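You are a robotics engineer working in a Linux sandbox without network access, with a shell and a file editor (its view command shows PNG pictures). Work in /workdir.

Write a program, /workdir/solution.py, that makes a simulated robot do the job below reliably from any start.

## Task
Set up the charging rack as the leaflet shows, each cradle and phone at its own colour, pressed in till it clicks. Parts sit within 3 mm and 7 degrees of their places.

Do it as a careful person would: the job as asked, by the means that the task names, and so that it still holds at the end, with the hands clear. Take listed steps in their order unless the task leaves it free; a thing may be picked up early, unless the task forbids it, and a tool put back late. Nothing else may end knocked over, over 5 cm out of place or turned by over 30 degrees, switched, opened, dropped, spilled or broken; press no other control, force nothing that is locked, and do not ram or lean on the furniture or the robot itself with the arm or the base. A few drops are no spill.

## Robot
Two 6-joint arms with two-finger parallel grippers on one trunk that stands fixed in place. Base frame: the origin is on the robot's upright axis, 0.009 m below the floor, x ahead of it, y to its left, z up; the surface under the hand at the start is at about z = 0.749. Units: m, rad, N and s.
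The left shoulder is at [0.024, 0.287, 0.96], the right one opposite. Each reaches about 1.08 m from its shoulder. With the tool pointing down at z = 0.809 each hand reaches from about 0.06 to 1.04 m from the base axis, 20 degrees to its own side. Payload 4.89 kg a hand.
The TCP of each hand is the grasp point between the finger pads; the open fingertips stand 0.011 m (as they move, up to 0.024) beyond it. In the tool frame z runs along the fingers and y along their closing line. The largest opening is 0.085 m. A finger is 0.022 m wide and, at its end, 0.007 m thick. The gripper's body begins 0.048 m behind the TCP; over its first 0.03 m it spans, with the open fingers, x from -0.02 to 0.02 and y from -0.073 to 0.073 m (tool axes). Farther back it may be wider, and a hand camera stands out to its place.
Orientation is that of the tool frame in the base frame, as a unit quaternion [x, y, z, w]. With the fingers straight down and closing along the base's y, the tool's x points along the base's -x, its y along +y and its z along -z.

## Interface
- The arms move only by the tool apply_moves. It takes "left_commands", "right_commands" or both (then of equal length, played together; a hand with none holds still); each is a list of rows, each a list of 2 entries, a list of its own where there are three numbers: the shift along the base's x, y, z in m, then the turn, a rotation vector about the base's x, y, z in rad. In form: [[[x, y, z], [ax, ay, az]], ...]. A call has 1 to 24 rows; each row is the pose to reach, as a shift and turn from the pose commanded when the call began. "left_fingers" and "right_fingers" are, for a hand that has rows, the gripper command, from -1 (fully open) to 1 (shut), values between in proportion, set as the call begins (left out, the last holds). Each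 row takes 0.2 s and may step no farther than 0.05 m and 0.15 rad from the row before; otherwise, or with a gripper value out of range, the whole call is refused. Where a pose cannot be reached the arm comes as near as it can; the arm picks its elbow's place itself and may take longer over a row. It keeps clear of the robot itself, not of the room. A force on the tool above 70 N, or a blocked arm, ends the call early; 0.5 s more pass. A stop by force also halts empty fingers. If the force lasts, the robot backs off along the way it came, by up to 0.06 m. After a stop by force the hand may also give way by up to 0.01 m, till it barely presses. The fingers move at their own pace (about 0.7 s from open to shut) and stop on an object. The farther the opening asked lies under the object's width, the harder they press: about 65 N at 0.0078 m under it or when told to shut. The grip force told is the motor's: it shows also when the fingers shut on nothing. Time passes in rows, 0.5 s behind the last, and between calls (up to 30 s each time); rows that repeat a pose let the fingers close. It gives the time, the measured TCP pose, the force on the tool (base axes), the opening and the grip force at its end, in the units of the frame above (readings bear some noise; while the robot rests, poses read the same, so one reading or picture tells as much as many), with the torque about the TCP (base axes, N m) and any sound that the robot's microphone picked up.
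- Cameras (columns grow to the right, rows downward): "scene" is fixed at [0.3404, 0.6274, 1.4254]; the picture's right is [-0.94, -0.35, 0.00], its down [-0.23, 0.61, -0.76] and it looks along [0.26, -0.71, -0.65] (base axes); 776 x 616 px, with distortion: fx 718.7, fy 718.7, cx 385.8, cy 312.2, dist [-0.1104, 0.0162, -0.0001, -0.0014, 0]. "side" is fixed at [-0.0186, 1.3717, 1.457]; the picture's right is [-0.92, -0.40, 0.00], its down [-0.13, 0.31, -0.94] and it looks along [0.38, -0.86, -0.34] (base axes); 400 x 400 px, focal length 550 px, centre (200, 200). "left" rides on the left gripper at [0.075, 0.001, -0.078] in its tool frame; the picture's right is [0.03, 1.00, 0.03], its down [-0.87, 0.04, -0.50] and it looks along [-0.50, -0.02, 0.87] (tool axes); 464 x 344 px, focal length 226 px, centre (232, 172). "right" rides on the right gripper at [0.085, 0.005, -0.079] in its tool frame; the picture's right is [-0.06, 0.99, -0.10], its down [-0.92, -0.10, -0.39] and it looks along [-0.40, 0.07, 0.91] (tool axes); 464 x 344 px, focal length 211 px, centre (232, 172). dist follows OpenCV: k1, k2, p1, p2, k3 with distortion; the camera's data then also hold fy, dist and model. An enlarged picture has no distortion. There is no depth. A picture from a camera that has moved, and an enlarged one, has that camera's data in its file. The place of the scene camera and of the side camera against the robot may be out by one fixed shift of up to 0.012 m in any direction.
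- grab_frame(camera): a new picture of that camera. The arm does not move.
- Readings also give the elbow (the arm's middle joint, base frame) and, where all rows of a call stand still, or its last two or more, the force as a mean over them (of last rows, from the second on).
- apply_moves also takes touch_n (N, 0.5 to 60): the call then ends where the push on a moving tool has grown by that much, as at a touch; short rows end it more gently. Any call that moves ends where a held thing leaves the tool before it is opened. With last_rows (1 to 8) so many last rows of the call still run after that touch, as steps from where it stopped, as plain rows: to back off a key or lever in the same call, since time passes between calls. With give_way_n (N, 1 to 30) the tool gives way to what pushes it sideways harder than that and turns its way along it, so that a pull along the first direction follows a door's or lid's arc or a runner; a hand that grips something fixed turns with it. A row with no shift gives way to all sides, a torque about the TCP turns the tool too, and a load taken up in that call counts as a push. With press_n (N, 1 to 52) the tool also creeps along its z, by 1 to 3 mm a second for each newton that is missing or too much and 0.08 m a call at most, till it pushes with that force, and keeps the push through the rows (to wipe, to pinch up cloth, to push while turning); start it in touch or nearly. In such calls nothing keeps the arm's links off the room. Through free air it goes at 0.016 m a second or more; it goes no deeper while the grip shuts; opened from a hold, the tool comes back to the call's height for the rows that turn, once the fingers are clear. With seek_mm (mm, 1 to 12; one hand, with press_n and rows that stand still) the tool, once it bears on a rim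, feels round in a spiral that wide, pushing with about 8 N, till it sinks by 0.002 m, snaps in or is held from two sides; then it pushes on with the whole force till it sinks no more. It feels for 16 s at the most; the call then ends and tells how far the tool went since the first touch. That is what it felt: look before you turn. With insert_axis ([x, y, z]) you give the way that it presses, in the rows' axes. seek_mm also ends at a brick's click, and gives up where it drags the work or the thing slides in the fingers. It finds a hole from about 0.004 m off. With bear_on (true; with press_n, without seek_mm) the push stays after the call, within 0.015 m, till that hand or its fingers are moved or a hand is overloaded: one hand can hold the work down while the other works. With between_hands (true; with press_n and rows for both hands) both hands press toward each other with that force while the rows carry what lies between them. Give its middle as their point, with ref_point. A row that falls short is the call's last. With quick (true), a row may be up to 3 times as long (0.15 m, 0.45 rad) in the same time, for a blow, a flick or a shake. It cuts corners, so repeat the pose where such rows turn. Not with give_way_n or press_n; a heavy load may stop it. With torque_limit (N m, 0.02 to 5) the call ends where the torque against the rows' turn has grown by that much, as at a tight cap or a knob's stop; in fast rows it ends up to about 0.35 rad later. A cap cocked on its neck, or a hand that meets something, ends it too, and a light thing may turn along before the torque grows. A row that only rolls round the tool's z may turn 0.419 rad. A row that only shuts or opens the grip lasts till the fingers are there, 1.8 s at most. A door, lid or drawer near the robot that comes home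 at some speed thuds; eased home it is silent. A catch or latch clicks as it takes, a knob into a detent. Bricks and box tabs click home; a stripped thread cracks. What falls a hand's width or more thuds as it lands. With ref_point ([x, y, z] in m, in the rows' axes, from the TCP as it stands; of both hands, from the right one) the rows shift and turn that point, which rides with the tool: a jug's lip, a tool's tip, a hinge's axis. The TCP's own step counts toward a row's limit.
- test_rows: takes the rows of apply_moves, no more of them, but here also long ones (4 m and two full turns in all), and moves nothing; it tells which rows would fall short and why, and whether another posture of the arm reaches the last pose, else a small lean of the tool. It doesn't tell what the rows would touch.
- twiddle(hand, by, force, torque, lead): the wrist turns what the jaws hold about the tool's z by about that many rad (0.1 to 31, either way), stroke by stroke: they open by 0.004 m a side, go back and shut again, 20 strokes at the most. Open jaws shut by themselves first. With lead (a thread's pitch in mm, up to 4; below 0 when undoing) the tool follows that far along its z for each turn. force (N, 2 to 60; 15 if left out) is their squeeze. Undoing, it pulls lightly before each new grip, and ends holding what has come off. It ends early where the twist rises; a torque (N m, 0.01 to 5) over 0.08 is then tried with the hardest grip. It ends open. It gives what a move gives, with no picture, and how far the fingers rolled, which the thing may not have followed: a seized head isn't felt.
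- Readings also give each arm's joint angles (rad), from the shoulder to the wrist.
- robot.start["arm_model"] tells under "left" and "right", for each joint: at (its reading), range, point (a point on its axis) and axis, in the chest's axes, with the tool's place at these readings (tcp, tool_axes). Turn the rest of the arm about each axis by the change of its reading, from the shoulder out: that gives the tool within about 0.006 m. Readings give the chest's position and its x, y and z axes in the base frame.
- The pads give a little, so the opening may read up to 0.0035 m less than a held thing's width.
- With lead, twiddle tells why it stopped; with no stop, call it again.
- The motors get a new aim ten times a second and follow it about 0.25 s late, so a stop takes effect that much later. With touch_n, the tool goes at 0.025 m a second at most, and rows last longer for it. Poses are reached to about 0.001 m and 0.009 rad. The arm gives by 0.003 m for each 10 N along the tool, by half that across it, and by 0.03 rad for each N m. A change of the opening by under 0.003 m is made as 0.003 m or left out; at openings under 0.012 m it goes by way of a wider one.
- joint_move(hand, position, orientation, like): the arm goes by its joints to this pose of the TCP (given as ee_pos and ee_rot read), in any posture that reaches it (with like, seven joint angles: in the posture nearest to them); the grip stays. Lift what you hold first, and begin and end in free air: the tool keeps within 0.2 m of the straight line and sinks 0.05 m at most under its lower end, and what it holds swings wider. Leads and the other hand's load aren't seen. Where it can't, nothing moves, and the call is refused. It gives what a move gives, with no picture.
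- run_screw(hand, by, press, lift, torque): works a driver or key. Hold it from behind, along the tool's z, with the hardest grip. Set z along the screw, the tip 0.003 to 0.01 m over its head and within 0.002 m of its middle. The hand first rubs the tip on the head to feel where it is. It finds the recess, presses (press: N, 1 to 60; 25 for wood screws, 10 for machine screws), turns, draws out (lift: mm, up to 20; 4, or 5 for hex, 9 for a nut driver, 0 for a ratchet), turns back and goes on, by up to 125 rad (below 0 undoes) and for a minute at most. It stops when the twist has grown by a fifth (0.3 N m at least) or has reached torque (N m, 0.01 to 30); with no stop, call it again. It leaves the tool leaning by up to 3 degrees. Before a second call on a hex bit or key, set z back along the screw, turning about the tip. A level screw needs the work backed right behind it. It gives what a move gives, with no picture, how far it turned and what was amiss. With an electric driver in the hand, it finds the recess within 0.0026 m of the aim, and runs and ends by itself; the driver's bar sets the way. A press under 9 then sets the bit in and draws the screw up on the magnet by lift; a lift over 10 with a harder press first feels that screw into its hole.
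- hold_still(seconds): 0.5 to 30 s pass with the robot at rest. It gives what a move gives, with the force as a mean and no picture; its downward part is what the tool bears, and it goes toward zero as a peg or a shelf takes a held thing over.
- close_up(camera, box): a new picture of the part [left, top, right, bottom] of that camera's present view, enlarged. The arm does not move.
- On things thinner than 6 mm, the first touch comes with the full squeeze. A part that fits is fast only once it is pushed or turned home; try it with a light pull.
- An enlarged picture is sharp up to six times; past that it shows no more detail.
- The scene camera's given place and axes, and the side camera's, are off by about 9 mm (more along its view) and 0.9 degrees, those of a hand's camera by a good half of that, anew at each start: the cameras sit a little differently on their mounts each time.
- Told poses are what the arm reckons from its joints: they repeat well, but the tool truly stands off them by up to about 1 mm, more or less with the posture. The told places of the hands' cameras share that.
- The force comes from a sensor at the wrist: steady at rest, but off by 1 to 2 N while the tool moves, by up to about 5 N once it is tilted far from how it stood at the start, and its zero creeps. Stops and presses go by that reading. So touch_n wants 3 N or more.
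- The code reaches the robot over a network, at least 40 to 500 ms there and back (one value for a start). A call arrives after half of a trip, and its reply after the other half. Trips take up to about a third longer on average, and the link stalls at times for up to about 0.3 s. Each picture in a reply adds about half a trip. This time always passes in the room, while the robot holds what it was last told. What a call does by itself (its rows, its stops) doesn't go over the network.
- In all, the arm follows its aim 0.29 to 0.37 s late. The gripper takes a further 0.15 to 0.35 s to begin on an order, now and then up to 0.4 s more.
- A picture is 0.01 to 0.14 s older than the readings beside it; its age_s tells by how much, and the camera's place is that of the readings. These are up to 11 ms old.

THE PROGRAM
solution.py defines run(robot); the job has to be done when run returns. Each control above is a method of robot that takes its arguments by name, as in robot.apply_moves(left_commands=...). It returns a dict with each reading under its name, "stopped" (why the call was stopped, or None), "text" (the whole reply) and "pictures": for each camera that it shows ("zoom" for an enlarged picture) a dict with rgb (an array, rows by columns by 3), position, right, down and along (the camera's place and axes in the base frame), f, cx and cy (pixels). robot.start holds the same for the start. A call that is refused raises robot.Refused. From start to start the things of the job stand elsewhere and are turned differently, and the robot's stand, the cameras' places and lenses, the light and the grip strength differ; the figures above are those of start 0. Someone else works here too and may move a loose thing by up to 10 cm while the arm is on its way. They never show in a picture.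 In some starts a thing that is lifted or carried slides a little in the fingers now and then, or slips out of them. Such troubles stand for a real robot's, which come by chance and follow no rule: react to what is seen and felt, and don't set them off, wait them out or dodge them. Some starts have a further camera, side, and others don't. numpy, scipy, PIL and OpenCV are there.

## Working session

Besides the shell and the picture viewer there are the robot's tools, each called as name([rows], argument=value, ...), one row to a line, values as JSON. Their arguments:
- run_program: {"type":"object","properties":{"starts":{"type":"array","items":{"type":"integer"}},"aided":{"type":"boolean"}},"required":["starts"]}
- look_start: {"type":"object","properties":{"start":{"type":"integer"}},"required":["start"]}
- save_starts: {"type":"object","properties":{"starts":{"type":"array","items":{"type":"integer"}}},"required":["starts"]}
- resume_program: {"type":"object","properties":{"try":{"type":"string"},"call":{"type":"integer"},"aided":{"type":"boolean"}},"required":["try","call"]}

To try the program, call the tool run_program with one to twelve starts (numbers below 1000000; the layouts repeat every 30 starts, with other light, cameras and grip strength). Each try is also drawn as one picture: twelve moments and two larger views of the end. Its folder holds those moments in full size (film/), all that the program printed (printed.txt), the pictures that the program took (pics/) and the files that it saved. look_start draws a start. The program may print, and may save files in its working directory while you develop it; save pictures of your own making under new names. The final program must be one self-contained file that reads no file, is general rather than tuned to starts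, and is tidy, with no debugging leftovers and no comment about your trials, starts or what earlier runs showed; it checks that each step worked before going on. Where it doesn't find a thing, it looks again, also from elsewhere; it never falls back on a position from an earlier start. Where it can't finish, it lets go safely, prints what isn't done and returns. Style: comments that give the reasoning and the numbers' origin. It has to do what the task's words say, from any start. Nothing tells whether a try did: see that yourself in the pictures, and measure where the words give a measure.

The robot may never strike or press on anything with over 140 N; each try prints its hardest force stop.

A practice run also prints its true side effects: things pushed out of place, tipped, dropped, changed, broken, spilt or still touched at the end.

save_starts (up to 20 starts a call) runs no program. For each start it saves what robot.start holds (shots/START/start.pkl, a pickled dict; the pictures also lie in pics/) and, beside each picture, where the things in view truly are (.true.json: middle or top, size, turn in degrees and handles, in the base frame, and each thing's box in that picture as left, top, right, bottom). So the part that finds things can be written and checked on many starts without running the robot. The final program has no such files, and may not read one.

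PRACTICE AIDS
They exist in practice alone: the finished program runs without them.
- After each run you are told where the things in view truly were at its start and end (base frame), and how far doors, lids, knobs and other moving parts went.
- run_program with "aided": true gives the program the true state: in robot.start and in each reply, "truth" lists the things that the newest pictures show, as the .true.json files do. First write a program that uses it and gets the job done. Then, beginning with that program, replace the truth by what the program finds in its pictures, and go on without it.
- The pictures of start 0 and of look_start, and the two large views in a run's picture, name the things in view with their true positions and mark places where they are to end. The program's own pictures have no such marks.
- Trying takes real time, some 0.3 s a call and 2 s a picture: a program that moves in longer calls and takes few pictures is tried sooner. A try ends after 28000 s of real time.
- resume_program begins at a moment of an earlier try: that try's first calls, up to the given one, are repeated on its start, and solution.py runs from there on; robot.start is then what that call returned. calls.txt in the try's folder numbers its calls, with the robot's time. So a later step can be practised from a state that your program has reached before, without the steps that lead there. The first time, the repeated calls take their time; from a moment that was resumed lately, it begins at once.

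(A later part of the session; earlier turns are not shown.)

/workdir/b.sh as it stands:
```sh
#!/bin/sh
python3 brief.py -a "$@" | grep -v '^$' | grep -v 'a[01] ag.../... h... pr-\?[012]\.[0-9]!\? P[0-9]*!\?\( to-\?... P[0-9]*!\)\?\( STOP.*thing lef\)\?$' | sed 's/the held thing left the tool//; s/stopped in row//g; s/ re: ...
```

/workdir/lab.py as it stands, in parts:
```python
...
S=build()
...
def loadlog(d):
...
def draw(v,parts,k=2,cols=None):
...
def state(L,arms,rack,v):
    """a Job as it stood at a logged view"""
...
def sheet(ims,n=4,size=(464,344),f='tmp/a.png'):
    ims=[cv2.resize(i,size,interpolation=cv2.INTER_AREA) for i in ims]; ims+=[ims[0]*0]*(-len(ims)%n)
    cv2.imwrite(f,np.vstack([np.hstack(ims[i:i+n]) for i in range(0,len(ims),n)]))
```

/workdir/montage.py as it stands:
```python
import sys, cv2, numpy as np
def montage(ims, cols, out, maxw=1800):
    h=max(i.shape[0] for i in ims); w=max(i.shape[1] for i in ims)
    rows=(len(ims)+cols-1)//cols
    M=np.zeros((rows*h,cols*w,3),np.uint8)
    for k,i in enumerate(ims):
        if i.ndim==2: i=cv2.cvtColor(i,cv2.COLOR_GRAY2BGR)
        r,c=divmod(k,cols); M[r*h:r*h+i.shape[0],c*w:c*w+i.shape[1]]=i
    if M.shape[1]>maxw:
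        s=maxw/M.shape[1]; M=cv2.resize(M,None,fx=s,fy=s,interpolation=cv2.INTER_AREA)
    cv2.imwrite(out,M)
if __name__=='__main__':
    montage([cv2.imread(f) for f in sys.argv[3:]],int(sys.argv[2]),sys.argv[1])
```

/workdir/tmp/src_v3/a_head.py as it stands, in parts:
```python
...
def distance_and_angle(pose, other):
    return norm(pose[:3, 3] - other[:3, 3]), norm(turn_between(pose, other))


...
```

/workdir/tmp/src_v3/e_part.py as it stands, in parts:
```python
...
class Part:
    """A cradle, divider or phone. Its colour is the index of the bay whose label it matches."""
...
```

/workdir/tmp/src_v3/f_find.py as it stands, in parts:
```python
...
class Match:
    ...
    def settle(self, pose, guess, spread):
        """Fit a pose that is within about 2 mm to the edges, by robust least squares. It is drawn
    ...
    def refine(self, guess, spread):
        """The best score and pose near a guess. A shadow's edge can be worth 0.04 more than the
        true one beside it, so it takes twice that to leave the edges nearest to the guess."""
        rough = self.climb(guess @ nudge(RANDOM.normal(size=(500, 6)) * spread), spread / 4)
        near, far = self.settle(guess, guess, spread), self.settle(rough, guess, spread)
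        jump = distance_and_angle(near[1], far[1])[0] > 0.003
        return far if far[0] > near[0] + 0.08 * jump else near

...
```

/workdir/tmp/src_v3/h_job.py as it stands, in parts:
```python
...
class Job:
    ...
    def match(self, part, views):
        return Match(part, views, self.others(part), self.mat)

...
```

run_program(starts=[90,91,92,93,94,95,96,97,98,99,105,107], aided=true)

```text
start 90: the program ran to its end; ended at 926 s after 498 calls; force stops 0; side effects: none; picture: runs/018_start90/film.png
truly, at the start (base frame, m): grey divider middle [0.509, 0.177, 0.783], turned -174.0 degrees; grey divider middle [0.539, 0.186, 0.783], turned 168.0 degrees; grey divider middle [0.57, 0.191, 0.783], turned 163.0 degrees; grey divider middle [0.625, 0.181, 0.783], turned 127.0 degrees; grey divider middle [0.667, 0.159, 0.783], turned 168.0 degrees; grey divider middle [0.72, 0.144, 0.783], turned 169.0 degrees; red cradle middle [0.476, -0.017, 0.766], turned 79.0 degrees; red phone middle [0.516, -0.262, 0.817], turned 57.0 degrees; orange cradle middle [0.472, -0.093, 0.766], turned -117.0 degrees; orange phone middle [0.564, -0.267, 0.817], turned 168.0 degrees; yellow cradle middle [0.455, -0.142, 0.766], turned -125.0 degrees; yellow phone middle [0.461, -0.245, 0.817], turned -12.0 degrees; green cradle middle [0.501, 0.103, 0.766], turned -98.0 degrees; green phone middle [0.41, -0.234, 0.817], turned -58.0 degrees; pink cradle middle [0.499, 0.034, 0.766], turned 75.0 degrees; pink phone middle [0.626, -0.276, 0.817], turned -96.0 degrees
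truly, at the end (base frame, m): grey divider middle [0.634, -0.034, 0.794], turned -102.0 degrees; grey divider middle [0.652, 0.055, 0.794], turned 78.0 degrees; grey divider middle [0.624, -0.079, 0.794], turned 78.0 degrees; grey divider middle [0.605, -0.169, 0.794], turned 78.0 degrees; grey divider middle [0.643, 0.011, 0.794], turned 78.0 degrees; grey divider middle [0.615, -0.124, 0.794], turned -102.0 degrees; red cradle middle [0.647, 0.033, 0.777], turned 78.0 degrees; red phone middle [0.647, 0.033, 0.84], turned -102.0 degrees; orange cradle middle [0.638, -0.012, 0.777], turned -102.0 degrees; orange phone middle [0.638, -0.012, 0.84], turned -102.0 degrees; yellow cradle middle [0.629, -0.057, 0.777], turned -102.0 degrees; yellow phone middle [0.629, -0.057, 0.84], turned -102.0 degrees; green cradle middle [0.619, -0.101, 0.777], turned -102.0 degrees; green phone middle [0.619, -0.101, 0.84], turned -102.0 degrees; pink cradle middle [0.61, -0.146, 0.777], turned 78.0 degrees; pink phone middle [0.61, -0.146, 0.84], turned -102.0 degrees
undone [] t 925.5
VERDICT 16 []

start 91: the program ran to its end; ended at 950 s after 502 calls; force stops 0; side effects: none; picture: runs/018_start91/film.png
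truly, at the start (base frame, m): grey divider middle [0.536, 0.172, 0.767], turned 136.0 degrees; grey divider middle [0.594, 0.176, 0.767], turned 166.0 degrees; grey divider middle [0.637, 0.165, 0.767], turned 166.0 degrees; grey divider middle [0.692, 0.169, 0.767], turned 139.0 degrees; grey divider middle [0.722, 0.143, 0.767], turned 166.0 degrees; grey divider middle [0.738, 0.131, 0.767], turned 167.0 degrees; red cradle middle [0.48, -0.16, 0.75], turned -112.0 degrees; red phone middle [0.549, -0.269, 0.802], turned -58.0 degrees; orange cradle middle [0.49, -0.093, 0.75], turned 84.0 degrees; orange phone middle [0.651, -0.295, 0.802], turned -71.0 degrees; yellow cradle middle [0.532, 0.077, 0.75], turned -128.0 degrees; yellow phone middle [0.6, -0.282, 0.802], turned 166.0 degrees; green cradle middle [0.552, 0.015, 0.75], turned -109.0 degrees; green phone middle [0.504, -0.254, 0.802], turned 101.0 degrees; pink cradle middle [0.53, -0.028, 0.75], turned 80.0 degrees; pink phone middle [0.446, -0.243, 0.802], turned 166.0 degrees
truly, at the end (base frame, m): grey divider middle [0.645, -0.185, 0.779], turned 76.0 degrees; grey divider middle [0.679, -0.051, 0.779], turned 76.0 degrees; grey divider middle [0.691, -0.006, 0.779], turned 76.0 degrees; grey divider middle [0.657, -0.14, 0.779], turned 76.0 degrees; grey divider middle [0.702, 0.039, 0.779], turned 76.0 degrees; grey divider middle [0.668, -0.095, 0.779], turned -104.0 degrees; red cradle middle [0.696, 0.017, 0.761], turned -105.0 degrees; red phone middle [0.696, 0.017, 0.825], turned -105.0 degrees; orange cradle middle [0.685, -0.028, 0.761], turned 76.0 degrees; orange phone middle [0.685, -0.028, 0.825], turned -105.0 degrees; yellow cradle middle [0.673, -0.073, 0.761], turned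 -105.0 degrees; yellow phone middle [0.673, -0.073, 0.825], turned -104.0 degrees; green cradle middle [0.662, -0.118, 0.761], turned -104.0 degrees; green phone middle [0.662, -0.118, 0.825], turned -104.0 degrees; pink cradle middle [0.651, -0.162, 0.761], turned 76.0 degrees; pink phone middle [0.651, -0.162, 0.825], turned -105.0 degrees
undone [] t 949.7
VERDICT 16 []

start 92: the program ran to its end; ended at 892 s after 463 calls; force stops 0; side effects: none; picture: runs/018_start92/film.png
truly, at the start (base frame, m): grey divider middle [0.48, 0.212, 0.777], turned 145.0 degrees; grey divider middle [0.527, 0.199, 0.777], turned -178.0 degrees; grey divider middle [0.573, 0.227, 0.777], turned -142.0 degrees; grey divider middle [0.634, 0.213, 0.777], turned -173.0 degrees; grey divider middle [0.682, 0.231, 0.777], turned -179.0 degrees; grey divider middle [0.703, 0.255, 0.777], turned -168.0 degrees; red cradle middle [0.525, 0.129, 0.76], turned 103.0 degrees; red phone middle [0.634, -0.217, 0.812], turned -50.0 degrees; orange cradle middle [0.558, -0.056, 0.76], turned 100.0 degrees; orange phone middle [0.678, -0.224, 0.812], turned 3.0 degrees; yellow cradle middle [0.534, 0.05, 0.76], turned -85.0 degrees; yellow phone middle [0.8, -0.168, 0.812], turned 95.0 degrees; green cradle middle [0.566, -0.132, 0.76], turned 58.0 degrees; green phone middle [0.742, -0.189, 0.812], turned -125.0 degrees; pink cradle middle [0.572, -0.001, 0.76], turned 81.0 degrees; pink phone middle [0.568, -0.224, 0.812], turned -158.0 degrees
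truly, at the end (base frame, m): grey divider middle [0.728, -0.037, 0.788], turned 102.0 degrees; grey divider middle [0.709, 0.053, 0.788], turned -78.0 degrees; grey divider middle [0.739, -0.082, 0.788], turned -78.0 degrees; grey divider middle [0.719, 0.008, 0.788], turned -78.0 degrees; grey divider middle [0.698, 0.098, 0.788], turned -78.0 degrees; grey divider middle [0.689, 0.143, 0.788], turned -78.0 degrees; red cradle middle [0.694, 0.121, 0.771], turned 102.0 degrees; red phone middle [0.694, 0.121, 0.835], turned -77.0 degrees; orange cradle middle [0.703, 0.076, 0.771], turned 102.0 degrees; orange phone middle [0.703, 0.076, 0.835], turned -78.0 degrees; yellow cradle middle [0.713, 0.031, 0.771], turned -78.0 degrees; yellow phone middle [0.713, 0.031, 0.835], turned -77.0 degrees; green cradle middle [0.723, -0.014, 0.771], turned 102.0 degrees; green phone middle [0.723, -0.014, 0.835], turned -78.0 degrees; pink cradle middle [0.733, -0.059, 0.771], turned 102.0 degrees; pink phone middle [0.733, -0.059, 0.835], turned -78.0 degrees
undone [] t 891.8
VERDICT 16 []

start 93: the program ran to its end; ended at 1229 s after 576 calls; force stops 0; side effects: none; picture: runs/018_start93/film.png
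truly, at the start (base frame, m): grey divider middle [0.631, 0.015, 0.784], turned 120.0 degrees; grey divider middle [0.693, 0.017, 0.784], turned 134.0 degrees; grey divider middle [0.722, -0.01, 0.784], turned 155.0 degrees; grey divider middle [0.776, -0.009, 0.784], turned -51.0 degrees; grey divider middle [0.824, -0.007, 0.784], turned -50.0 degrees; grey divider middle [0.863, -0.027, 0.784], turned 168.0 degrees; red cradle middle [0.616, -0.259, 0.767], turned -126.0 degrees; red phone middle [0.714, -0.45, 0.819], turned 83.0 degrees; orange cradle middle [0.605, -0.314, 0.767], turned 36.0 degrees; orange phone middle [0.766, -0.461, 0.819], turned 167.0 degrees; yellow cradle middle [0.644, -0.068, 0.767], turned -65.0 degrees; yellow phone middle [0.61, -0.428, 0.819], turned 129.0 degrees; green cradle middle [0.674, -0.205, 0.767], turned 107.0 degrees; green phone middle [0.662, -0.439, 0.819], turned -12.0 degrees; pink cradle middle [0.622, -0.145, 0.767], turned 66.0 degrees; pink phone middle [0.538, -0.411, 0.819], turned 161.0 degrees
truly, at the end (base frame, m): grey divider middle [0.757, -0.351, 0.796], turned 78.0 degrees; grey divider middle [0.776, -0.26, 0.796], turned 78.0 degrees; grey divider middle [0.795, -0.169, 0.796], turned 78.0 degrees; grey divider middle [0.766, -0.305, 0.796], turned -102.0 degrees; grey divider middle [0.785, -0.214, 0.796], turned -102.0 degrees; grey divider middle [0.805, -0.124, 0.796], turned -102.0 degrees; red cradle middle [0.8, -0.146, 0.778], turned -102.0 degrees; red phone middle [0.8, -0.146, 0.842], turned -102.0 degrees; orange cradle middle [0.79, -0.191, 0.778], turned 78.0 degrees; orange phone middle [0.79, -0.191, 0.842], turned -102.0 degrees; yellow cradle middle [0.78, -0.237, 0.778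], turned -102.0 degrees; yellow phone middle [0.78, -0.237, 0.842], turned -102.0 degrees; green cradle middle [0.771, -0.282, 0.778], turned 78.0 degrees; green phone middle [0.771, -0.282, 0.842], turned -102.0 degrees; pink cradle middle [0.761, -0.328, 0.778], turned 78.0 degrees; pink phone middle [0.761, -0.328, 0.842], turned -102.0 degrees
undone [] t 1228.4
VERDICT 16 []

start 94: the program ran to its end; ended at 1560 s after 746 calls; force stops 0; side effects: none; picture: runs/018_start94/film.png
truly, at the start (base frame, m): grey divider middle [0.424, 0.219, 0.784], turned 141.0 degrees; grey divider middle [0.473, 0.233, 0.784], turned 141.0 degrees; grey divider middle [0.51, 0.211, 0.784], turned -178.0 degrees; grey divider middle [0.538, 0.224, 0.784], turned 177.0 degrees; grey divider middle [0.603, 0.232, 0.784], turned -44.0 degrees; grey divider middle [0.654, 0.215, 0.784], turned 177.0 degrees; red cradle middle [0.44, 0.001, 0.767], turned -91.0 degrees; red phone middle [0.441, -0.231, 0.818], turned 2.0 degrees; orange cradle middle [0.43, 0.05, 0.767], turned 80.0 degrees; orange phone middle [0.661, -0.22, 0.818], turned -47.0 degrees; yellow cradle middle [0.445, 0.117, 0.767], turned 85.0 degrees; yellow phone middle [0.599, -0.226, 0.818], turned 132.0 degrees; green cradle middle [0.44, -0.135, 0.767], turned -15.0 degrees; green phone middle [0.541, -0.223, 0.818], turned 111.0 degrees; pink cradle middle [0.469, -0.042, 0.767], turned 100.0 degrees; pink phone middle [0.494, -0.229, 0.818], turned -178.0 degrees
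truly, at the end (base frame, m): grey divider middle [0.614, -0.075, 0.795], turned 92.0 degrees; grey divider middle [0.615, -0.12, 0.795], turned 92.0 degrees; grey divider middle [0.607, 0.109, 0.795], turned -88.0 degrees; grey divider middle [0.61, 0.017, 0.795], turned -88.0 degrees; grey divider middle [0.609, 0.063, 0.795], turned 92.0 degrees; grey divider middle [0.612, -0.029, 0.795], turned -88.0 degrees; red cradle middle [0.608, 0.086, 0.778], turned -88.0 degrees; red phone middle [0.608, 0.086, 0.841], turned -88.0 degrees; orange cradle middle [0.609, 0.04, 0.778], turned 92.0 degrees; orange phone middle [0.609, 0.04, 0.841], turned -88.0 degrees; yellow cradle middle [0.611, -0.006, 0.778], turned 92.0 degrees; yellow phone middle [0.611, -0.006, 0.841], turned -88.0 degrees; green cradle middle [0.612, -0.051, 0.778], turned 92.0 degrees; green phone middle [0.612, -0.051, 0.841], turned -88.0 degrees; pink cradle middle [0.614, -0.097, 0.778], turned 92.0 degrees; pink phone middle [0.614, -0.097, 0.841], turned -88.0 degrees
undone [] t 1559.7
VERDICT 16 []

start 95: the program ran to its end; ended at 1023 s after 503 calls; force stops 0; side effects: none; picture: runs/018_start95/film.png
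truly, at the start (base frame, m): grey divider middle [0.675, 0.285, 0.774], turned -36.0 degrees; grey divider middle [0.717, 0.288, 0.774], turned -176.0 degrees; grey divider middle [0.76, 0.291, 0.774], turned -134.0 degrees; grey divider middle [0.803, 0.295, 0.774], turned 41.0 degrees; grey divider middle [0.846, 0.298, 0.774], turned -176.0 degrees; grey divider middle [0.889, 0.301, 0.774], turned -37.0 degrees; red cradle middle [0.713, -0.059, 0.758], turned -83.0 degrees; red phone middle [0.698, -0.155, 0.808], turned -173.0 degrees; orange cradle middle [0.694, 0.186, 0.758], turned 75.0 degrees; orange phone middle [0.866, -0.131, 0.808], turned -126.0 degrees; yellow cradle middle [0.72, 0.139, 0.758], turned 90.0 degrees; yellow phone middle [0.823, -0.136, 0.808], turned 58.0 degrees; green cradle middle [0.734, 0.068, 0.758], turned 77.0 degrees; green phone middle [0.917, -0.127, 0.808], turned -176.0 degrees; pink cradle middle [0.716, 0.007, 0.758], turned -84.0 degrees; pink phone middle [0.763, -0.145, 0.808], turned 74.0 degrees
truly, at the end (base frame, m): grey divider middle [0.867, 0.107, 0.786], turned -85.0 degrees; grey divider middle [0.864, 0.152, 0.786], turned -86.0 degrees; grey divider middle [0.877, -0.028, 0.786], turned -86.0 degrees; grey divider middle [0.874, 0.017, 0.786], turned 94.0 degrees; grey divider middle [0.86, 0.196, 0.786], turned -85.0 degrees; grey divider middle [0.871, 0.062, 0.786], turned -86.0 degrees; red cradle middle [0.862, 0.174, 0.769], turned 95.0 degrees; red phone middle [0.862, 0.174, 0.831], turned -86.0 degrees; orange cradle middle [0.865, 0.129, 0.769], turned 94.0 degrees; orange phone middle [0.865, 0.129, 0.831], turned -85.0 degrees; yellow cradle middle [0.869, 0.084, 0.769], turned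 94.0 degrees; yellow phone middle [0.869, 0.084, 0.831], turned -86.0 degrees; green cradle middle [0.872, 0.04, 0.769], turned 94.0 degrees; green phone middle [0.872, 0.04, 0.831], turned -85.0 degrees; pink cradle middle [0.876, -0.005, 0.769], turned -85.0 degrees; pink phone middle [0.876, -0.005, 0.831], turned -85.0 degrees
undone [] t 1022.8
VERDICT 16 []

start 96: the program ran to its end; ended at 1216 s after 519 calls; force stops 0; side effects: none; picture: runs/018_start96/film.png
truly, at the start (base frame, m): grey divider middle [0.444, 0.212, 0.778], turned -120.0 degrees; grey divider middle [0.492, 0.208, 0.778], turned -171.0 degrees; grey divider middle [0.536, 0.215, 0.778], turned 148.0 degrees; grey divider middle [0.579, 0.221, 0.778], turned -171.0 degrees; grey divider middle [0.601, 0.245, 0.778], turned -157.0 degrees; grey divider middle [0.67, 0.246, 0.778], turned -115.0 degrees; red cradle middle [0.547, -0.013, 0.761], turned 116.0 degrees; red phone middle [0.625, -0.216, 0.812], turned 145.0 degrees; orange cradle middle [0.532, -0.142, 0.761], turned 96.0 degrees; orange phone middle [0.736, -0.202, 0.812], turned -79.0 degrees; yellow cradle middle [0.509, -0.062, 0.761], turned 83.0 degrees; yellow phone middle [0.574, -0.224, 0.812], turned -171.0 degrees; green cradle middle [0.501, 0.11, 0.761], turned 99.0 degrees; green phone middle [0.507, -0.226, 0.812], turned -71.0 degrees; pink cradle middle [0.517, 0.044, 0.761], turned 77.0 degrees; pink phone middle [0.677, -0.207, 0.812], turned 9.0 degrees
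truly, at the end (base frame, m): grey divider middle [0.681, -0.101, 0.79], turned -81.0 degrees; grey divider middle [0.653, 0.08, 0.79], turned -81.0 degrees; grey divider middle [0.667, -0.01, 0.79], turned 99.0 degrees; grey divider middle [0.646, 0.126, 0.79], turned -81.0 degrees; grey divider middle [0.66, 0.035, 0.79], turned -81.0 degrees; grey divider middle [0.674, -0.055, 0.79], turned -81.0 degrees; red cradle middle [0.649, 0.103, 0.772], turned 99.0 degrees; red phone middle [0.649, 0.103, 0.836], turned -81.0 degrees; orange cradle middle [0.656, 0.058, 0.772], turned 99.0 degrees; orange phone middle [0.656, 0.058, 0.836], turned -81.0 degrees; yellow cradle middle [0.663, 0.013, 0.772], turned 99.0 degrees; yellow phone middle [0.663, 0.013, 0.836], turned -81.0 degrees; green cradle middle [0.67, -0.032, 0.772], turned 99.0 degrees; green phone middle [0.67, -0.032, 0.836], turned -81.0 degrees; pink cradle middle [0.677, -0.078, 0.772], turned 99.0 degrees; pink phone middle [0.677, -0.078, 0.836], turned -81.0 degrees
undone [] t 1215.1
VERDICT 16 []

start 97: the program ran to its end; ended at 950 s after 485 calls; force stops 0; side effects: none; picture: runs/018_start97/film.png
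truly, at the start (base frame, m): grey divider middle [0.358, 0.182, 0.773], turned -155.0 degrees; grey divider middle [0.394, 0.203, 0.773], turned 52.0 degrees; grey divider middle [0.437, 0.209, 0.773], turned -173.0 degrees; grey divider middle [0.485, 0.221, 0.773], turned 162.0 degrees; grey divider middle [0.515, 0.204, 0.773], turned -169.0 degrees; grey divider middle [0.549, 0.229, 0.773], turned -159.0 degrees; red cradle middle [0.401, -0.052, 0.756], turned -111.0 degrees; red phone middle [0.405, -0.228, 0.807], turned 110.0 degrees; orange cradle middle [0.4, 0.005, 0.756], turned 82.0 degrees; orange phone middle [0.569, -0.207, 0.807], turned 128.0 degrees; yellow cradle middle [0.396, -0.126, 0.756], turned -110.0 degrees; yellow phone middle [0.511, -0.223, 0.807], turned -173.0 degrees; green cradle middle [0.364, 0.095, 0.756], turned -94.0 degrees; green phone middle [0.615, -0.211, 0.807], turned -34.0 degrees; pink cradle middle [0.397, 0.052, 0.756], turned -81.0 degrees; pink phone middle [0.459, -0.23, 0.807], turned -173.0 degrees
truly, at the end (base frame, m): grey divider middle [0.565, -0.066, 0.784], turned -83.0 degrees; grey divider middle [0.571, -0.111, 0.784], turned 97.0 degrees; grey divider middle [0.543, 0.116, 0.784], turned -83.0 degrees; grey divider middle [0.549, 0.07, 0.784], turned 97.0 degrees; grey divider middle [0.554, 0.025, 0.784], turned -83.0 degrees; grey divider middle [0.559, -0.02, 0.784], turned -83.0 degrees; red cradle middle [0.545, 0.093, 0.767], turned -83.0 degrees; red phone middle [0.545, 0.093, 0.83], turned -83.0 degrees; orange cradle middle [0.551, 0.048, 0.767], turned 97.0 degrees; orange phone middle [0.551, 0.048, 0.83], turned -83.0 degrees; yellow cradle middle [0.556, 0.003, 0.767], turned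 -83.0 degrees; yellow phone middle [0.556, 0.003, 0.83], turned -83.0 degrees; green cradle middle [0.562, -0.043, 0.767], turned -83.0 degrees; green phone middle [0.562, -0.043, 0.83], turned -83.0 degrees; pink cradle middle [0.567, -0.088, 0.767], turned -83.0 degrees; pink phone middle [0.567, -0.088, 0.83], turned -83.0 degrees
undone [] t 950.0
VERDICT 16 []

start 98: the program ran to its end; ended at 1303 s after 529 calls; force stops 0; side effects: none; picture: runs/018_start98/film.png
truly, at the start (base frame, m): grey divider middle [0.595, 0.218, 0.77], turned -133.0 degrees; grey divider middle [0.638, 0.224, 0.77], turned -172.0 degrees; grey divider middle [0.68, 0.23, 0.77], turned -172.0 degrees; grey divider middle [0.721, 0.245, 0.77], turned -132.0 degrees; grey divider middle [0.765, 0.241, 0.77], turned -129.0 degrees; grey divider middle [0.808, 0.247, 0.77], turned -116.0 degrees; red cradle middle [0.647, 0.018, 0.754], turned -97.0 degrees; red phone middle [0.809, -0.186, 0.804], turned 144.0 degrees; orange cradle middle [0.674, -0.115, 0.754], turned -68.0 degrees; orange phone middle [0.642, -0.213, 0.804], turned 140.0 degrees; yellow cradle middle [0.658, -0.044, 0.754], turned -82.0 degrees; yellow phone middle [0.758, -0.193, 0.804], turned 109.0 degrees; green cradle middle [0.628, 0.067, 0.754], turned 105.0 degrees; green phone middle [0.707, -0.199, 0.804], turned 144.0 degrees; pink cradle middle [0.631, 0.145, 0.754], turned -66.0 degrees; pink phone middle [0.86, -0.179, 0.804], turned 8.0 degrees
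truly, at the end (base frame, m): grey divider middle [0.809, -0.037, 0.782], turned -82.0 degrees; grey divider middle [0.791, 0.096, 0.782], turned -82.0 degrees; grey divider middle [0.785, 0.14, 0.782], turned -82.0 degrees; grey divider middle [0.797, 0.051, 0.782], turned -83.0 degrees; grey divider middle [0.802, 0.007, 0.782], turned -82.0 degrees; grey divider middle [0.815, -0.082, 0.782], turned -83.0 degrees; red cradle middle [0.788, 0.118, 0.765], turned -83.0 degrees; red phone middle [0.788, 0.118, 0.827], turned -83.0 degrees; orange cradle middle [0.794, 0.074, 0.765], turned -82.0 degrees; orange phone middle [0.794, 0.074, 0.827], turned -83.0 degrees; yellow cradle middle [0.8, 0.029, 0.765], turned -83.0 degrees; yellow phone middle [0.8, 0.029, 0.827], turned -83.0 degrees; green cradle middle [0.806, -0.015, 0.765], turned 97.0 degrees; green phone middle [0.806, -0.015, 0.827], turned -82.0 degrees; pink cradle middle [0.811, -0.059, 0.765], turned -82.0 degrees; pink phone middle [0.811, -0.059, 0.827], turned -82.0 degrees
undone [] t 1301.4
VERDICT 16 []

start 99: the program ran to its end; ended at 1293 s after 679 calls; force stops 0; side effects: none; picture: runs/018_start99/film.png
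truly, at the start (base frame, m): grey divider middle [0.5, 0.203, 0.775], turned 161.0 degrees; grey divider middle [0.562, 0.182, 0.775], turned 168.0 degrees; grey divider middle [0.588, 0.174, 0.775], turned 174.0 degrees; grey divider middle [0.647, 0.164, 0.775], turned 34.0 degrees; grey divider middle [0.69, 0.154, 0.775], turned 168.0 degrees; grey divider middle [0.732, 0.145, 0.775], turned -55.0 degrees; red cradle middle [0.468, -0.135, 0.758], turned -98.0 degrees; red phone middle [0.419, -0.222, 0.809], turned -4.0 degrees; orange cradle middle [0.511, 0.089, 0.758], turned 68.0 degrees; orange phone middle [0.465, -0.241, 0.809], turned 165.0 degrees; yellow cradle middle [0.483, -0.046, 0.758], turned 88.0 degrees; yellow phone middle [0.643, -0.29, 0.809], turned -142.0 degrees; green cradle middle [0.488, 0.024, 0.758], turned -92.0 degrees; green phone middle [0.587, -0.275, 0.809], turned 57.0 degrees; pink cradle middle [0.467, -0.087, 0.758], turned 82.0 degrees; pink phone middle [0.536, -0.257, 0.809], turned -143.0 degrees
truly, at the end (base frame, m): grey divider middle [0.637, -0.126, 0.786], turned 78.0 degrees; grey divider middle [0.656, -0.037, 0.786], turned 78.0 degrees; grey divider middle [0.646, -0.082, 0.786], turned -102.0 degrees; grey divider middle [0.628, -0.17, 0.786], turned 78.0 degrees; grey divider middle [0.665, 0.007, 0.786], turned -102.0 degrees; grey divider middle [0.674, 0.052, 0.786], turned 78.0 degrees; red cradle middle [0.67, 0.03, 0.769], turned -102.0 degrees; red phone middle [0.67, 0.03, 0.831], turned -102.0 degrees; orange cradle middle [0.66, -0.015, 0.769], turned 78.0 degrees; orange phone middle [0.66, -0.015, 0.831], turned -101.0 degrees; yellow cradle middle [0.651, -0.059, 0.769], turned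 78.0 degrees; yellow phone middle [0.651, -0.059, 0.831], turned -101.0 degrees; green cradle middle [0.642, -0.104, 0.769], turned -102.0 degrees; green phone middle [0.642, -0.104, 0.831], turned -102.0 degrees; pink cradle middle [0.632, -0.148, 0.769], turned 78.0 degrees; pink phone middle [0.632, -0.148, 0.831], turned -102.0 degrees
undone [] t 1293.3
VERDICT 16 []

start 105: the program ran to its end; ended at 1110 s after 499 calls; force stops 0; side effects: none; picture: runs/018_start105/film.png
truly, at the start (base frame, m): grey divider middle [0.653, 0.325, 0.774], turned -176.0 degrees; grey divider middle [0.698, 0.32, 0.774], turned -148.0 degrees; grey divider middle [0.75, 0.315, 0.774], turned -177.0 degrees; grey divider middle [0.788, 0.299, 0.774], turned -16.0 degrees; grey divider middle [0.819, 0.321, 0.774], turned 172.0 degrees; grey divider middle [0.879, 0.321, 0.774], turned -177.0 degrees; red cradle middle [0.691, 0.224, 0.757], turned -86.0 degrees; red phone middle [0.793, -0.116, 0.808], turned -69.0 degrees; orange cradle middle [0.699, 0.104, 0.757], turned -87.0 degrees; orange phone middle [0.684, -0.115, 0.808], turned -89.0 degrees; yellow cradle middle [0.719, -0.011, 0.757], turned 99.0 degrees; yellow phone middle [0.845, -0.113, 0.808], turned -177.0 degrees; green cradle middle [0.707, 0.025, 0.757], turned -83.0 degrees; green phone middle [0.742, -0.119, 0.808], turned 3.0 degrees; pink cradle middle [0.69, 0.14, 0.757], turned 95.0 degrees; pink phone middle [0.897, -0.111, 0.808], turned -177.0 degrees
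truly, at the end (base frame, m): grey divider middle [0.857, 0.036, 0.785], turned 93.0 degrees; grey divider middle [0.859, -0.009, 0.785], turned -87.0 degrees; grey divider middle [0.847, 0.216, 0.785], turned -87.0 degrees; grey divider middle [0.854, 0.081, 0.785], turned -87.0 degrees; grey divider middle [0.852, 0.126, 0.785], turned 93.0 degrees; grey divider middle [0.85, 0.171, 0.785], turned -87.0 degrees; red cradle middle [0.848, 0.194, 0.768], turned -87.0 degrees; red phone middle [0.848, 0.194, 0.831], turned -87.0 degrees; orange cradle middle [0.851, 0.149, 0.768], turned -87.0 degrees; orange phone middle [0.851, 0.149, 0.831], turned -87.0 degrees; yellow cradle middle [0.853, 0.104, 0.768], turned 93.0 degrees; yellow phone middle [0.853, 0.104, 0.831], turned -87.0 degrees; green cradle middle [0.855, 0.059, 0.768], turned -87.0 degrees; green phone middle [0.855, 0.059, 0.831], turned -87.0 degrees; pink cradle middle [0.858, 0.014, 0.768], turned 93.0 degrees; pink phone middle [0.858, 0.014, 0.831], turned -87.0 degrees
undone [] t 1109.8
VERDICT 16 []

start 107: the program ran to its end; ended at 1088 s after 557 calls; force stops 0; side effects: none; picture: runs/018_start107/film.png
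truly, at the start (base frame, m): grey divider middle [0.555, 0.236, 0.782], turned -172.0 degrees; grey divider middle [0.613, 0.222, 0.782], turned 140.0 degrees; grey divider middle [0.649, 0.211, 0.782], turned 172.0 degrees; grey divider middle [0.693, 0.206, 0.782], turned -148.0 degrees; grey divider middle [0.749, 0.201, 0.782], turned 168.0 degrees; grey divider middle [0.793, 0.167, 0.782], turned 159.0 degrees; red cradle middle [0.579, 0.043, 0.765], turned -109.0 degrees; red phone middle [0.666, -0.236, 0.817], turned -66.0 degrees; orange cradle middle [0.561, 0.0, 0.765], turned -98.0 degrees; orange phone middle [0.718, -0.243, 0.817], turned -51.0 degrees; yellow cradle middle [0.533, -0.093, 0.765], turned -66.0 degrees; yellow phone middle [0.614, -0.23, 0.817], turned -8.0 degrees; green cradle middle [0.557, 0.106, 0.765], turned 98.0 degrees; green phone middle [0.561, -0.223, 0.817], turned 107.0 degrees; pink cradle middle [0.548, -0.036, 0.765], turned 88.0 degrees; pink phone middle [0.509, -0.216, 0.817], turned -8.0 degrees
truly, at the end (base frame, m): grey divider middle [0.712, -0.042, 0.794], turned -97.0 degrees; grey divider middle [0.706, -0.088, 0.794], turned 83.0 degrees; grey divider middle [0.73, 0.095, 0.794], turned 83.0 degrees; grey divider middle [0.7, -0.134, 0.794], turned -97.0 degrees; grey divider middle [0.724, 0.049, 0.794], turned 83.0 degrees; grey divider middle [0.718, 0.003, 0.794], turned 83.0 degrees; red cradle middle [0.727, 0.072, 0.776], turned -97.0 degrees; red phone middle [0.727, 0.072, 0.84], turned -97.0 degrees; orange cradle middle [0.721, 0.026, 0.776], turned -97.0 degrees; orange phone middle [0.721, 0.026, 0.84], turned -97.0 degrees; yellow cradle middle [0.715, -0.019, 0.776], turned -97.0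 degrees; yellow phone middle [0.715, -0.019, 0.84], turned -98.0 degrees; green cradle middle [0.709, -0.065, 0.776], turned 83.0 degrees; green phone middle [0.709, -0.065, 0.84], turned -97.0 degrees; pink cradle middle [0.703, -0.111, 0.776], turned 82.0 degrees; pink phone middle [0.703, -0.111, 0.84], turned -97.0 degrees
undone [] t 1087.8
VERDICT 16 []
```

```bash
cd /workdir && ./b.sh runs/018_start*
```

```text
== runs/018_start105
 185 c5 l c1.7 a0 ag.97/.97 h.81 pr7.6 h.80 pr-0.2! P0!
 332 c2 l c2.7 a1 ag.89/.88 h.74 pr5.9 h.71 pr0.1! P0!
 481 d l c-0.0 a0 ag.76/.77 h.63 pr6.5 h.56 pr-0.3 P10
 543 d l c0.8 a0 ag.60/.62 h.53 pr8.5 h.44 pr7.1 h.48 pr-0.6 P12
 706 d l c-0.3 a0 ag.65/.65 h.79 pr7.6 h.72 pr1.7 P12
 997 p3 r c1.3 a0 ag.94/.97 h.74 pr-0.9 P9 to0.6 P14! re:d.23 re:d.18 re:d.25 real 1114
== runs/018_start107
 234 c2 r c0.8 a0 ag.02/.21 T: it has been moved se:c.72
 346 c1 r c1.7 a1 ag.89/.90 h.86 pr7.2 h.85 pr2.4 P10 to0.7 P20!
 568 d l c-0.4 a0 ag.54/.56 h.43 pr6.6 h.43 pr0.2 P14
 620 d l c-0.3 a0 ag.63/.64 h.59 pr7.2 h.51 pr0.1 P8
 752 d l c-0.3 a0 ag.62/.63 h.77 pr-0.4 P16
1010 p3 r c-0.3 a0 ag.90/.93 h.69 pr1.3 P16! re:d.23 re:d.14 re:d.27 re:d.28 re:d.19 real 1184
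== runs/018_start90
 616 d l c-0.3 a0 ag.59/.61 h.78 pr0.9 P16
 854 p4 r c-0.2 a0 ag.87/.87 h.61 pr2.8 P18! re:d.18 re:d.20 re:d.15 re:d.23 re:d.25 re:d.23 real 995
== runs/018_start91
 160 c1 r c0.4 a0 ag.95/.95 h.83 pr5.2 h.82 pr-0.2! P0!
 248 c3 r c-0.3 a0 ag0.04/.06 T: it has been moved se:c.90
 481 d l c2.7 a1 ag.77/.77 h.69 pr8.2 h.68 pr5.1 h.68 pr7.7 h.68 pr6.0 h.70 pr0.7 P12
 635 d l c-0.3 a0 ag.63/.63 h.75 pr-0.2 P10
 835 p1 r c-0.2 a0 ag.67/.69 h.48 pr3.7 P17!
 877 p3 r c-0.2 a0 ag.91/.92 h.66 pr1.7 P16! re:d.29 re:d.21 re:d.18 re:d.16 re:d.26 re:d.27 real 993
== runs/018_start92
 561 d l c-0.3 a0 ag.66/.67 h.72 pr-0.2 P13
 818 p5 r c-0.4 a0 ag.76/.76 h.68 pr0.6 P13! re:d.22 re:d.24 re:d.22 re:d.17 re:d.28 real 939
== runs/018_start93
 192 c1 r c-0.4 a0 ag.99/.99 STOP 223.1  5 (right hand): the held thing lef T:  5 (right hand): the held thing left t se:c.77
 829 d l c0.9 a0 ag.64/.65 h.76 pr0.0 P12
1125 p4 r c-0.3 a0 ag.94/.94 h.65 pr8.1 P29 to0.8 P14! re:d.26 re:d.26 re:d.21 re:d.13 re:d.20 re:d.20 real 1295
== runs/018_start94
 166 c3 r c0.8 a0 ag.99/.99 STOP 197.2  7 (right hand): the held thing lef T:  7 (right hand): the held thing left t se:c.88
 310 c4 r c1.3 a0 ag.99/.99 STOP 328.0  5 (right hand): the held thing lef T:  5 (right hand): the held thing left t se:c.86
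 359 c4 r c0.8 a0 ag.00/.00 T: it has been moved se:c.89
 513 d l c-0.3 a0 ag.42/.44 STOP 537.1  6 (left hand): the held thing left T:  6 (left hand): the held thing left th se:d.43
 697 d l c-0.1 a0 ag.41/.45 h.45 pr5.3 h.44 pr0.5 P11
 746 d l c1.6 a1 HANDOVER ag.65/.64 sh-5.2 STOP 769.3  6 (left hand): the held thing left T:  6 (left hand): the held thing left th se:d.46
 801 d l c2.8 a2 HANDOVER ag.68/.67 sh-5.7 h.68 h.48 h.53 pr-0.1 P10
 950 d l c-0.3 a0 ag.39/.39 h.73 pr0.0 P16
1120 p4 r c-0.4 a0 ag.80/.80 STOP 1136.6  5 (right hand): the held thing le T:  5 (right hand): the held thing left t se:p.81
1166 p4 r c3.4 a1 HANDOVER ag.97/.96 sh-5.2 STOP 1196.8  9 (right hand): the held thing le HEARD 1196.8 thud T:  9 (right hand): the held thing left t se:p.85
1228 p4 r c4.4 a1 HANDOVER ag.99/.00 sh-5.1 STOP 1253.2  3 (right hand): the held thing le h.16 h.65 h.60 h.25 pr1.3 P16!
1484 p5 r c-0.3 a0 ag.74/.76 h.73 pr0.7 P16! re:d.21 re:d.19 re:d.13 re:d.26 re:d.18 real 1460
== runs/018_start95
 640 d l c-0.3 a0 ag.59/.63 h.75 pr-0.0 P12
 916 p2 l c8.3 a0 ag.84/.83 h.52 pr0.5 P12! re:d.14 re:d.18 re:d.29 re:d.22 re:d.28 re:d.15 real 1046
== runs/018_start96
 204 c1 r c-0.4 a0 ag.97/.97 h.82 pr5.5 h.81 pr0.9 P14 to0.8 P34! STOP 293.5  2 (right hand): the held thing lef
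 295 c2 r c-0.1 a0 ag.00/.00 T: it has been moved se:c.75
 826 d l c-0.3 a0 ag.64/.64 h.72 pr1.0 P14
1122 p3 r c-0.3 a0 ag.88/.89 h.69 pr1.3 P16! re:d.19 re:d.28 re:d.16 re:d.23 re:d.12 re:d.27 real 1196
== runs/018_start97
 608 d l c-0.3 a0 ag.65/.66 h.78 pr0.0 P12
 874 p3 r c-0.3 a0 ag.94/.94 h.67 pr1.4 P16! re:d.22 re:d.17 re:d.28 re:d.24 re:d.14 real 986
== runs/018_start98
 745 d l c-0.3 a0 ag.64/.66 h.70 pr-0.3 P10
 960 p4 r c0.1 a0 ag.44/.72 T: it has been moved se:p.53
1144 p1 r c-0.3 a0 ag.28/.53 T: it has been moved se:p.48
1202 p1 r c-0.3 a0 ag.33/.56 h.50 pr2.0 P14! re:d.28 re:d.16 re:d.26 re:d.15 re:d.24 re:d.25 real 1205
== runs/018_start99
 158 c2 r c0.8 a0 ag.00/.00 T: it has been moved se:c.74
 378 c2 r c1.1 a0 ag.83/.86 sh1.1 h.83 pr5.5 h.80 pr0.8 P10 to0.2 P17!
 526 d l c-0.4 a0 ag.61/.50 STOP 544.8  6 (left hand): the held thing left T:  6 (left hand): the held thing left th se:d.61
 615 d l c0.7 a0 ag.39/.39 h.45 pr6.6 h.45 pr-0.9 P10
 738 d l c2.7 a1 HANDOVER ag.04/.28 T: it has been moved se:d.52
 786 d l c2.7 a2 HANDOVER ag.61/.61 sh-4.5 STOP 824.8  12 (left hand): the held thing lef HEARD 824.8 thud T:  12 (left hand): the held thing left t se:d.50
 854 d l c4.9 a2 HANDOVER ag.73/.71 sh-3.6 h.61 h.56 h.72 pr5.3 h.65 pr-0.8 P10
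1176 p4 r c-0.2 a0 ag.84/.84 h.71 pr5.4 P16!
1221 p5 r c-0.3 a0 ag.83/.82 h.77 pr1.1 P17! re:d.19 re:d.26 re:d.19 re:d.14 re:d.19 re:d.25 real 1334
```

```bash
cd /workdir && cat lab.py; cat t24.py; grep -n -A3 'phone for bay [14]' runs/018_start98/debug.txt | cut -c1-150 | head -70
```

```text
import pickle,glob,numpy as np,cv2,types,sys
from montage import montage
def build():
    src=''.join(open(f).read() for f in sorted(glob.glob('/workdir/src/*.py')))+open('/workdir/dev_common.py').read()
    open('/workdir/tmp/built.py','w').write(src)
    m=types.ModuleType('S'); exec(compile(src,'/workdir/tmp/built.py','exec'),m.__dict__); return m
S=build()
np.set_printoptions(precision=3,suppress=True,linewidth=200)
class FakeRobot:
    def __init__(s,start): s.start=start
def loadlog(d):
    L=pickle.load(open(d+'/log.pkl','rb'))
    r=FakeRobot(L['start'])
    arms={n:S.Arm(r,n) for n in ('left','right')}
    arms['left'].partner,arms['right'].partner=arms['right'],arms['left']
    for n in arms:
        if L.get('err'): arms[n].mount_error=L['err'][n]
    views=[]
    for e in L['log']:
        if e['cam'] not in arms: continue
        a=arms[e['cam']]
        for b in arms.values(): b.reading=e['reading']
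        v=S.View(a,e['pic']); v.tag=e['tag']; v.truth=e['truth']; v.extra=e['extra']; v.reading=e['reading']; views.append(v)
    rack=None
    if L.get('rack'):
        rack=S.Rack(np.eye(4),0.048*L['rack'][1]); rack.pose=L['rack'][0]
        for a in arms.values():
            if 'colours' in L: a.white,a.hues=L['colours'][a.name]; continue
            mine=[v for v in views if v.arm is a]
            for v in mine: v.zoom=abs(v.focal-a.lens['f'])>1
            F=[rack.measure(v) for v in mine if v.tag=='cal' and v.zoom]
            a.white=np.median([x[2] for f in F for x in f.values()],0)
            a.hues=S.chroma(np.array([np.median([f[b][1]/f[b][2] for f in F if b in f],0) for b in range(5)]))
            def teal(vs):
                px=np.concatenate([v.rgb[::4,::4].reshape(-1,3) for v in vs]); return np.median(px[(px[:,1:].min(1)>1.3*px[:,0])&(px[:,1]>40)],0)
            full=[v for v in mine if not v.zoom]
            if full:   # old logs: give whole frames the close-ups' cast
                g=teal([v for v in mine if v.zoom])/teal(full)
                for v in full: v.rgb=v.rgb*np.float32(g/g[1])
    return L,arms,views,rack
def layout(d):
    from util import load
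    s=int(d.split('start')[1])
    L,arms,views,rack=loadlog(d)
    st,T=load(s)
    return L,arms,views,rack,S.true_parts(T,rack.scale)
DIRS=sorted(glob.glob('runs/010_start*'),key=lambda d:int(d.split('start')[1]))+['runs/009_start3']
def bgr(v,g=260): return np.uint8(np.clip(v.balanced,0,None)**0.75*g*0.9).clip(0,255)[...,::-1].copy() if 0 else np.uint8(np.clip(np.clip(v.balanced,0,None)**0.75*g*0.9,0,255))[...,::-1].copy()
def draw(v,parts,k=2,cols=None):
    im=cv2.resize(bgr(v),None,fx=k,fy=k,interpolation=cv2.INTER_CUBIC)
    for i,p in enumerate(parts):
        m,r,a,b=p.edges; ray=m-S.transform(np.linalg.inv(p.pose),v.pose[:3,3])
        on=(ray*a).sum(1)*(ray*b).sum(1)<0; o=S.unit(np.cross(r,ray)); o*=np.sign((o*(a+b)).sum(1))[:,None]
        for q,w in zip((m+p.bevel*o)[on],r[on]):
            e=(v.project(S.transform(p.pose,[q-w/4,q+w/4]))+0.5)*k-0.5
            if np.abs(e).max()<5000: cv2.line(im,tuple(np.int32(e[0]*16)),tuple(np.int32(e[1]*16)),cols[i] if cols else (0,255,255),1,cv2.LINE_AA,4)
    return im
def drawbox(im,v,box,k,col=(0,255,255)):
    c=(v.project(S.box_corners(*box))+0.5)*k-0.5
    if np.abs(c).max()>5000: return
    for i in range(8):
        for b in (1,2,4):
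            if not i&b: cv2.line(im,tuple(np.int32(c[i]*16)),tuple(np.int32(c[i|b]*16)),col,1,cv2.LINE_AA,4)
def state(L,arms,rack,v):
    """a Job as it stood at a logged view"""
    j=S.Job(FakeRobot(L['start'])); j.left,j.right=arms['left'],arms['right']; e=v.extra
    j.mat=rack.pose.copy(); j.rack=S.Rack(np.eye(4),0.048*rack.scale); j.rack.pose=e['rack'].copy()
    j.parts=[S.Part(k,c,rack.scale,p) for k,c,p in e['parts']]
    for p,x in zip(j.parts,e['places']): p.place=x; p.latched=x is not None and p.kind!='divider'
    for a in arms.values(): a.reading=v.reading
    if e['arm']: j.grasp=S.Grasp(j.parts[e['part']],arms[e['arm']],e['hold'])
    return j
def sheet(ims,n=4,size=(464,344),f='tmp/a.png'):
    ims=[cv2.resize(i,size,interpolation=cv2.INTER_AREA) for i in ims]; ims+=[ims[0]*0]*(-len(ims)%n)
    cv2.imwrite(f,np.vstack([np.hstack(ims[i:i+n]) for i in range(0,len(ims),n)]))
# the survey after a time, with the known parts before (yellow) and after it (magenta)
from lab import *
d=sys.argv[1]; t=float(sys.argv[2])
L,arms,views,rack=loadlog(d)
V=[v for v in views if v.tag.startswith('look_round') and v.reading['t']>t][:7]; nx=views[views.index(V[-1])+1]
for x in {str(x['centre']):x for v in V for x in v.truth}.values():
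    if x['tilt']>1: print(x['name'],x['centre'],x['yaw'],x['tilt'])
ims=[]
new=[S.Part(k,c,rack.scale,p) for (k,c,p),(_,_,q) in zip(nx.extra['parts'],V[0].extra['parts']) if p is not None and (q is None or np.abs(p-q).max()>0.002)]
for p in new: print('new',p,p.pose[:3,3],p.pose[2,:3])
for v in V[::int(sys.argv[3]) if len(sys.argv)>3 else 1]:
    parts=[S.Part(k,c,rack.scale,p) for k,c,p in v.extra['parts'] if p is not None]
    ims.append(draw(v,parts+new,1,[(0,255,255)]*len(parts)+[(255,0,255)]*len(new)))
sheet(ims)
12:  stock phone for bay 1 from the right 0.65 [ 58.  -15.2  14.8 186.6]
13-  stock phone for bay 2 from the right 0.48 [  8.8 -41.4 -15.3  67.8]
14-  stock phone for bay 3 from the right 0.55 [-12.4 -50.8 -31.4  17.5]
15:  stock phone for bay 4 from the right 0.63 [ 20.9 -24.4   3.3  99.3]
16-  stock phone for bay 5 from the right 0.50 [-13.1 -67.2 -58.6  16.7]
17-198.0 cradle for bay 1 from the right right cost 0.3 axis 0 [-0.  -0.3 -1. ] 
18-  again 0.98 0.98 [-0.2  0.   0. ]
--
120:960.4 phone for bay 4 from the right right cost 0.1 axis 0 [ 0.   0.3 -1. ] 
121-  again 0.44 0.72 [-0.5 -0.1 -0.1]
122-  TROUBLE it has been moved
123:  search phone for bay 4 from the right 0.53 [ 642.3 -213.3  804.1] [ -0.  -0. 100.]
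124:1020.5 phone for bay 4 from the right right cost 0.1 axis 0 [ 0.   0.3 -1. ] 
125-  again 0.60 0.75 [-0.7 -0.1 -0.1]
126-  short 0.0
127-  held 0.71 [-0.  -0.1 -0.5] [0.1 0.  0. ]
--
138:1144.0 phone for bay 1 from the right right cost -0.3 axis 0 [ 0.  0. -1.] 
139-  again 0.28 0.53 [-0.2 -0.  -0. ]
140-  TROUBLE it has been moved
141-  review divider 0 0.31 0.9 0.7
142:  search phone for bay 1 from the right 0.48 [ 860.1 -178.9  804.7] [ -0.  -0. 100.]
143:1201.5 phone for bay 1 from the right right cost -0.3 axis 0 [ 0.  0. -1.] 
144-  again 0.33 0.56 [-0.3 -0.   0. ]
145-  short 0.4
146-  held 0.50 [-0.  -0.3 -0.6] [-0. -0.  0.]
```

```bash
cd /workdir && export OMP_NUM_THREADS=1 && cat > t33.py <<'E'
# look_again views at given run:time -> overlay of settled (yellow) and rival (magenta)
from lab import *
ims=[]
for a in sys.argv[1:]:
    d,*ts=a.split(':'); L,arms,views,rack=loadlog('runs/'+d)
    for t in ts:
        v=[v for v in views if v.tag.startswith('look_again') and v.reading['t']>float(t)][0]
        j=state(L,arms,rack,v); p=j.grasp.part; m=j.match(p,[v])
        s,pose=m.settle(p.pose,p.pose,S.TUMBLED/6); r,rp=m.refine(p.pose,S.STANDING*(2,5,1,1,1,1))
        print(d,t,p,'%.2f %.2f'%(s,r),(np.linalg.inv(p.pose)@rp)[:3,3]*1000,np.degrees(S.distance_and_angle(rp,p.pose)[1]))
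        ims.append(draw(v,[S.Part(p.kind,p.colour,p.scale,q) for q in (pose,rp)],1,[(0,255,255),(255,0,255)]))
        like=m.images[0][...,3]; ims.append(np.uint8(np.dstack([np.nan_to_num(like,nan=1),np.nan_to_num(like),np.nan_to_num(like)])*255))
sheet(ims)
E
python3 t33.py 018_start98:960:1144 018_start99:738
```

```text
018_start98 960 phone for bay 4 from the right 0.44 0.72 [-3.179  1.849  0.   ] 3.9735145840989476
018_start98 1144 phone for bay 1 from the right 0.28 0.53 [-5.275 32.348  0.002] 2.3799993962663177
018_start99 738 divider 0.04 0.16 [ 3.591 -4.429 -0.001] 0.7780724662780311
```

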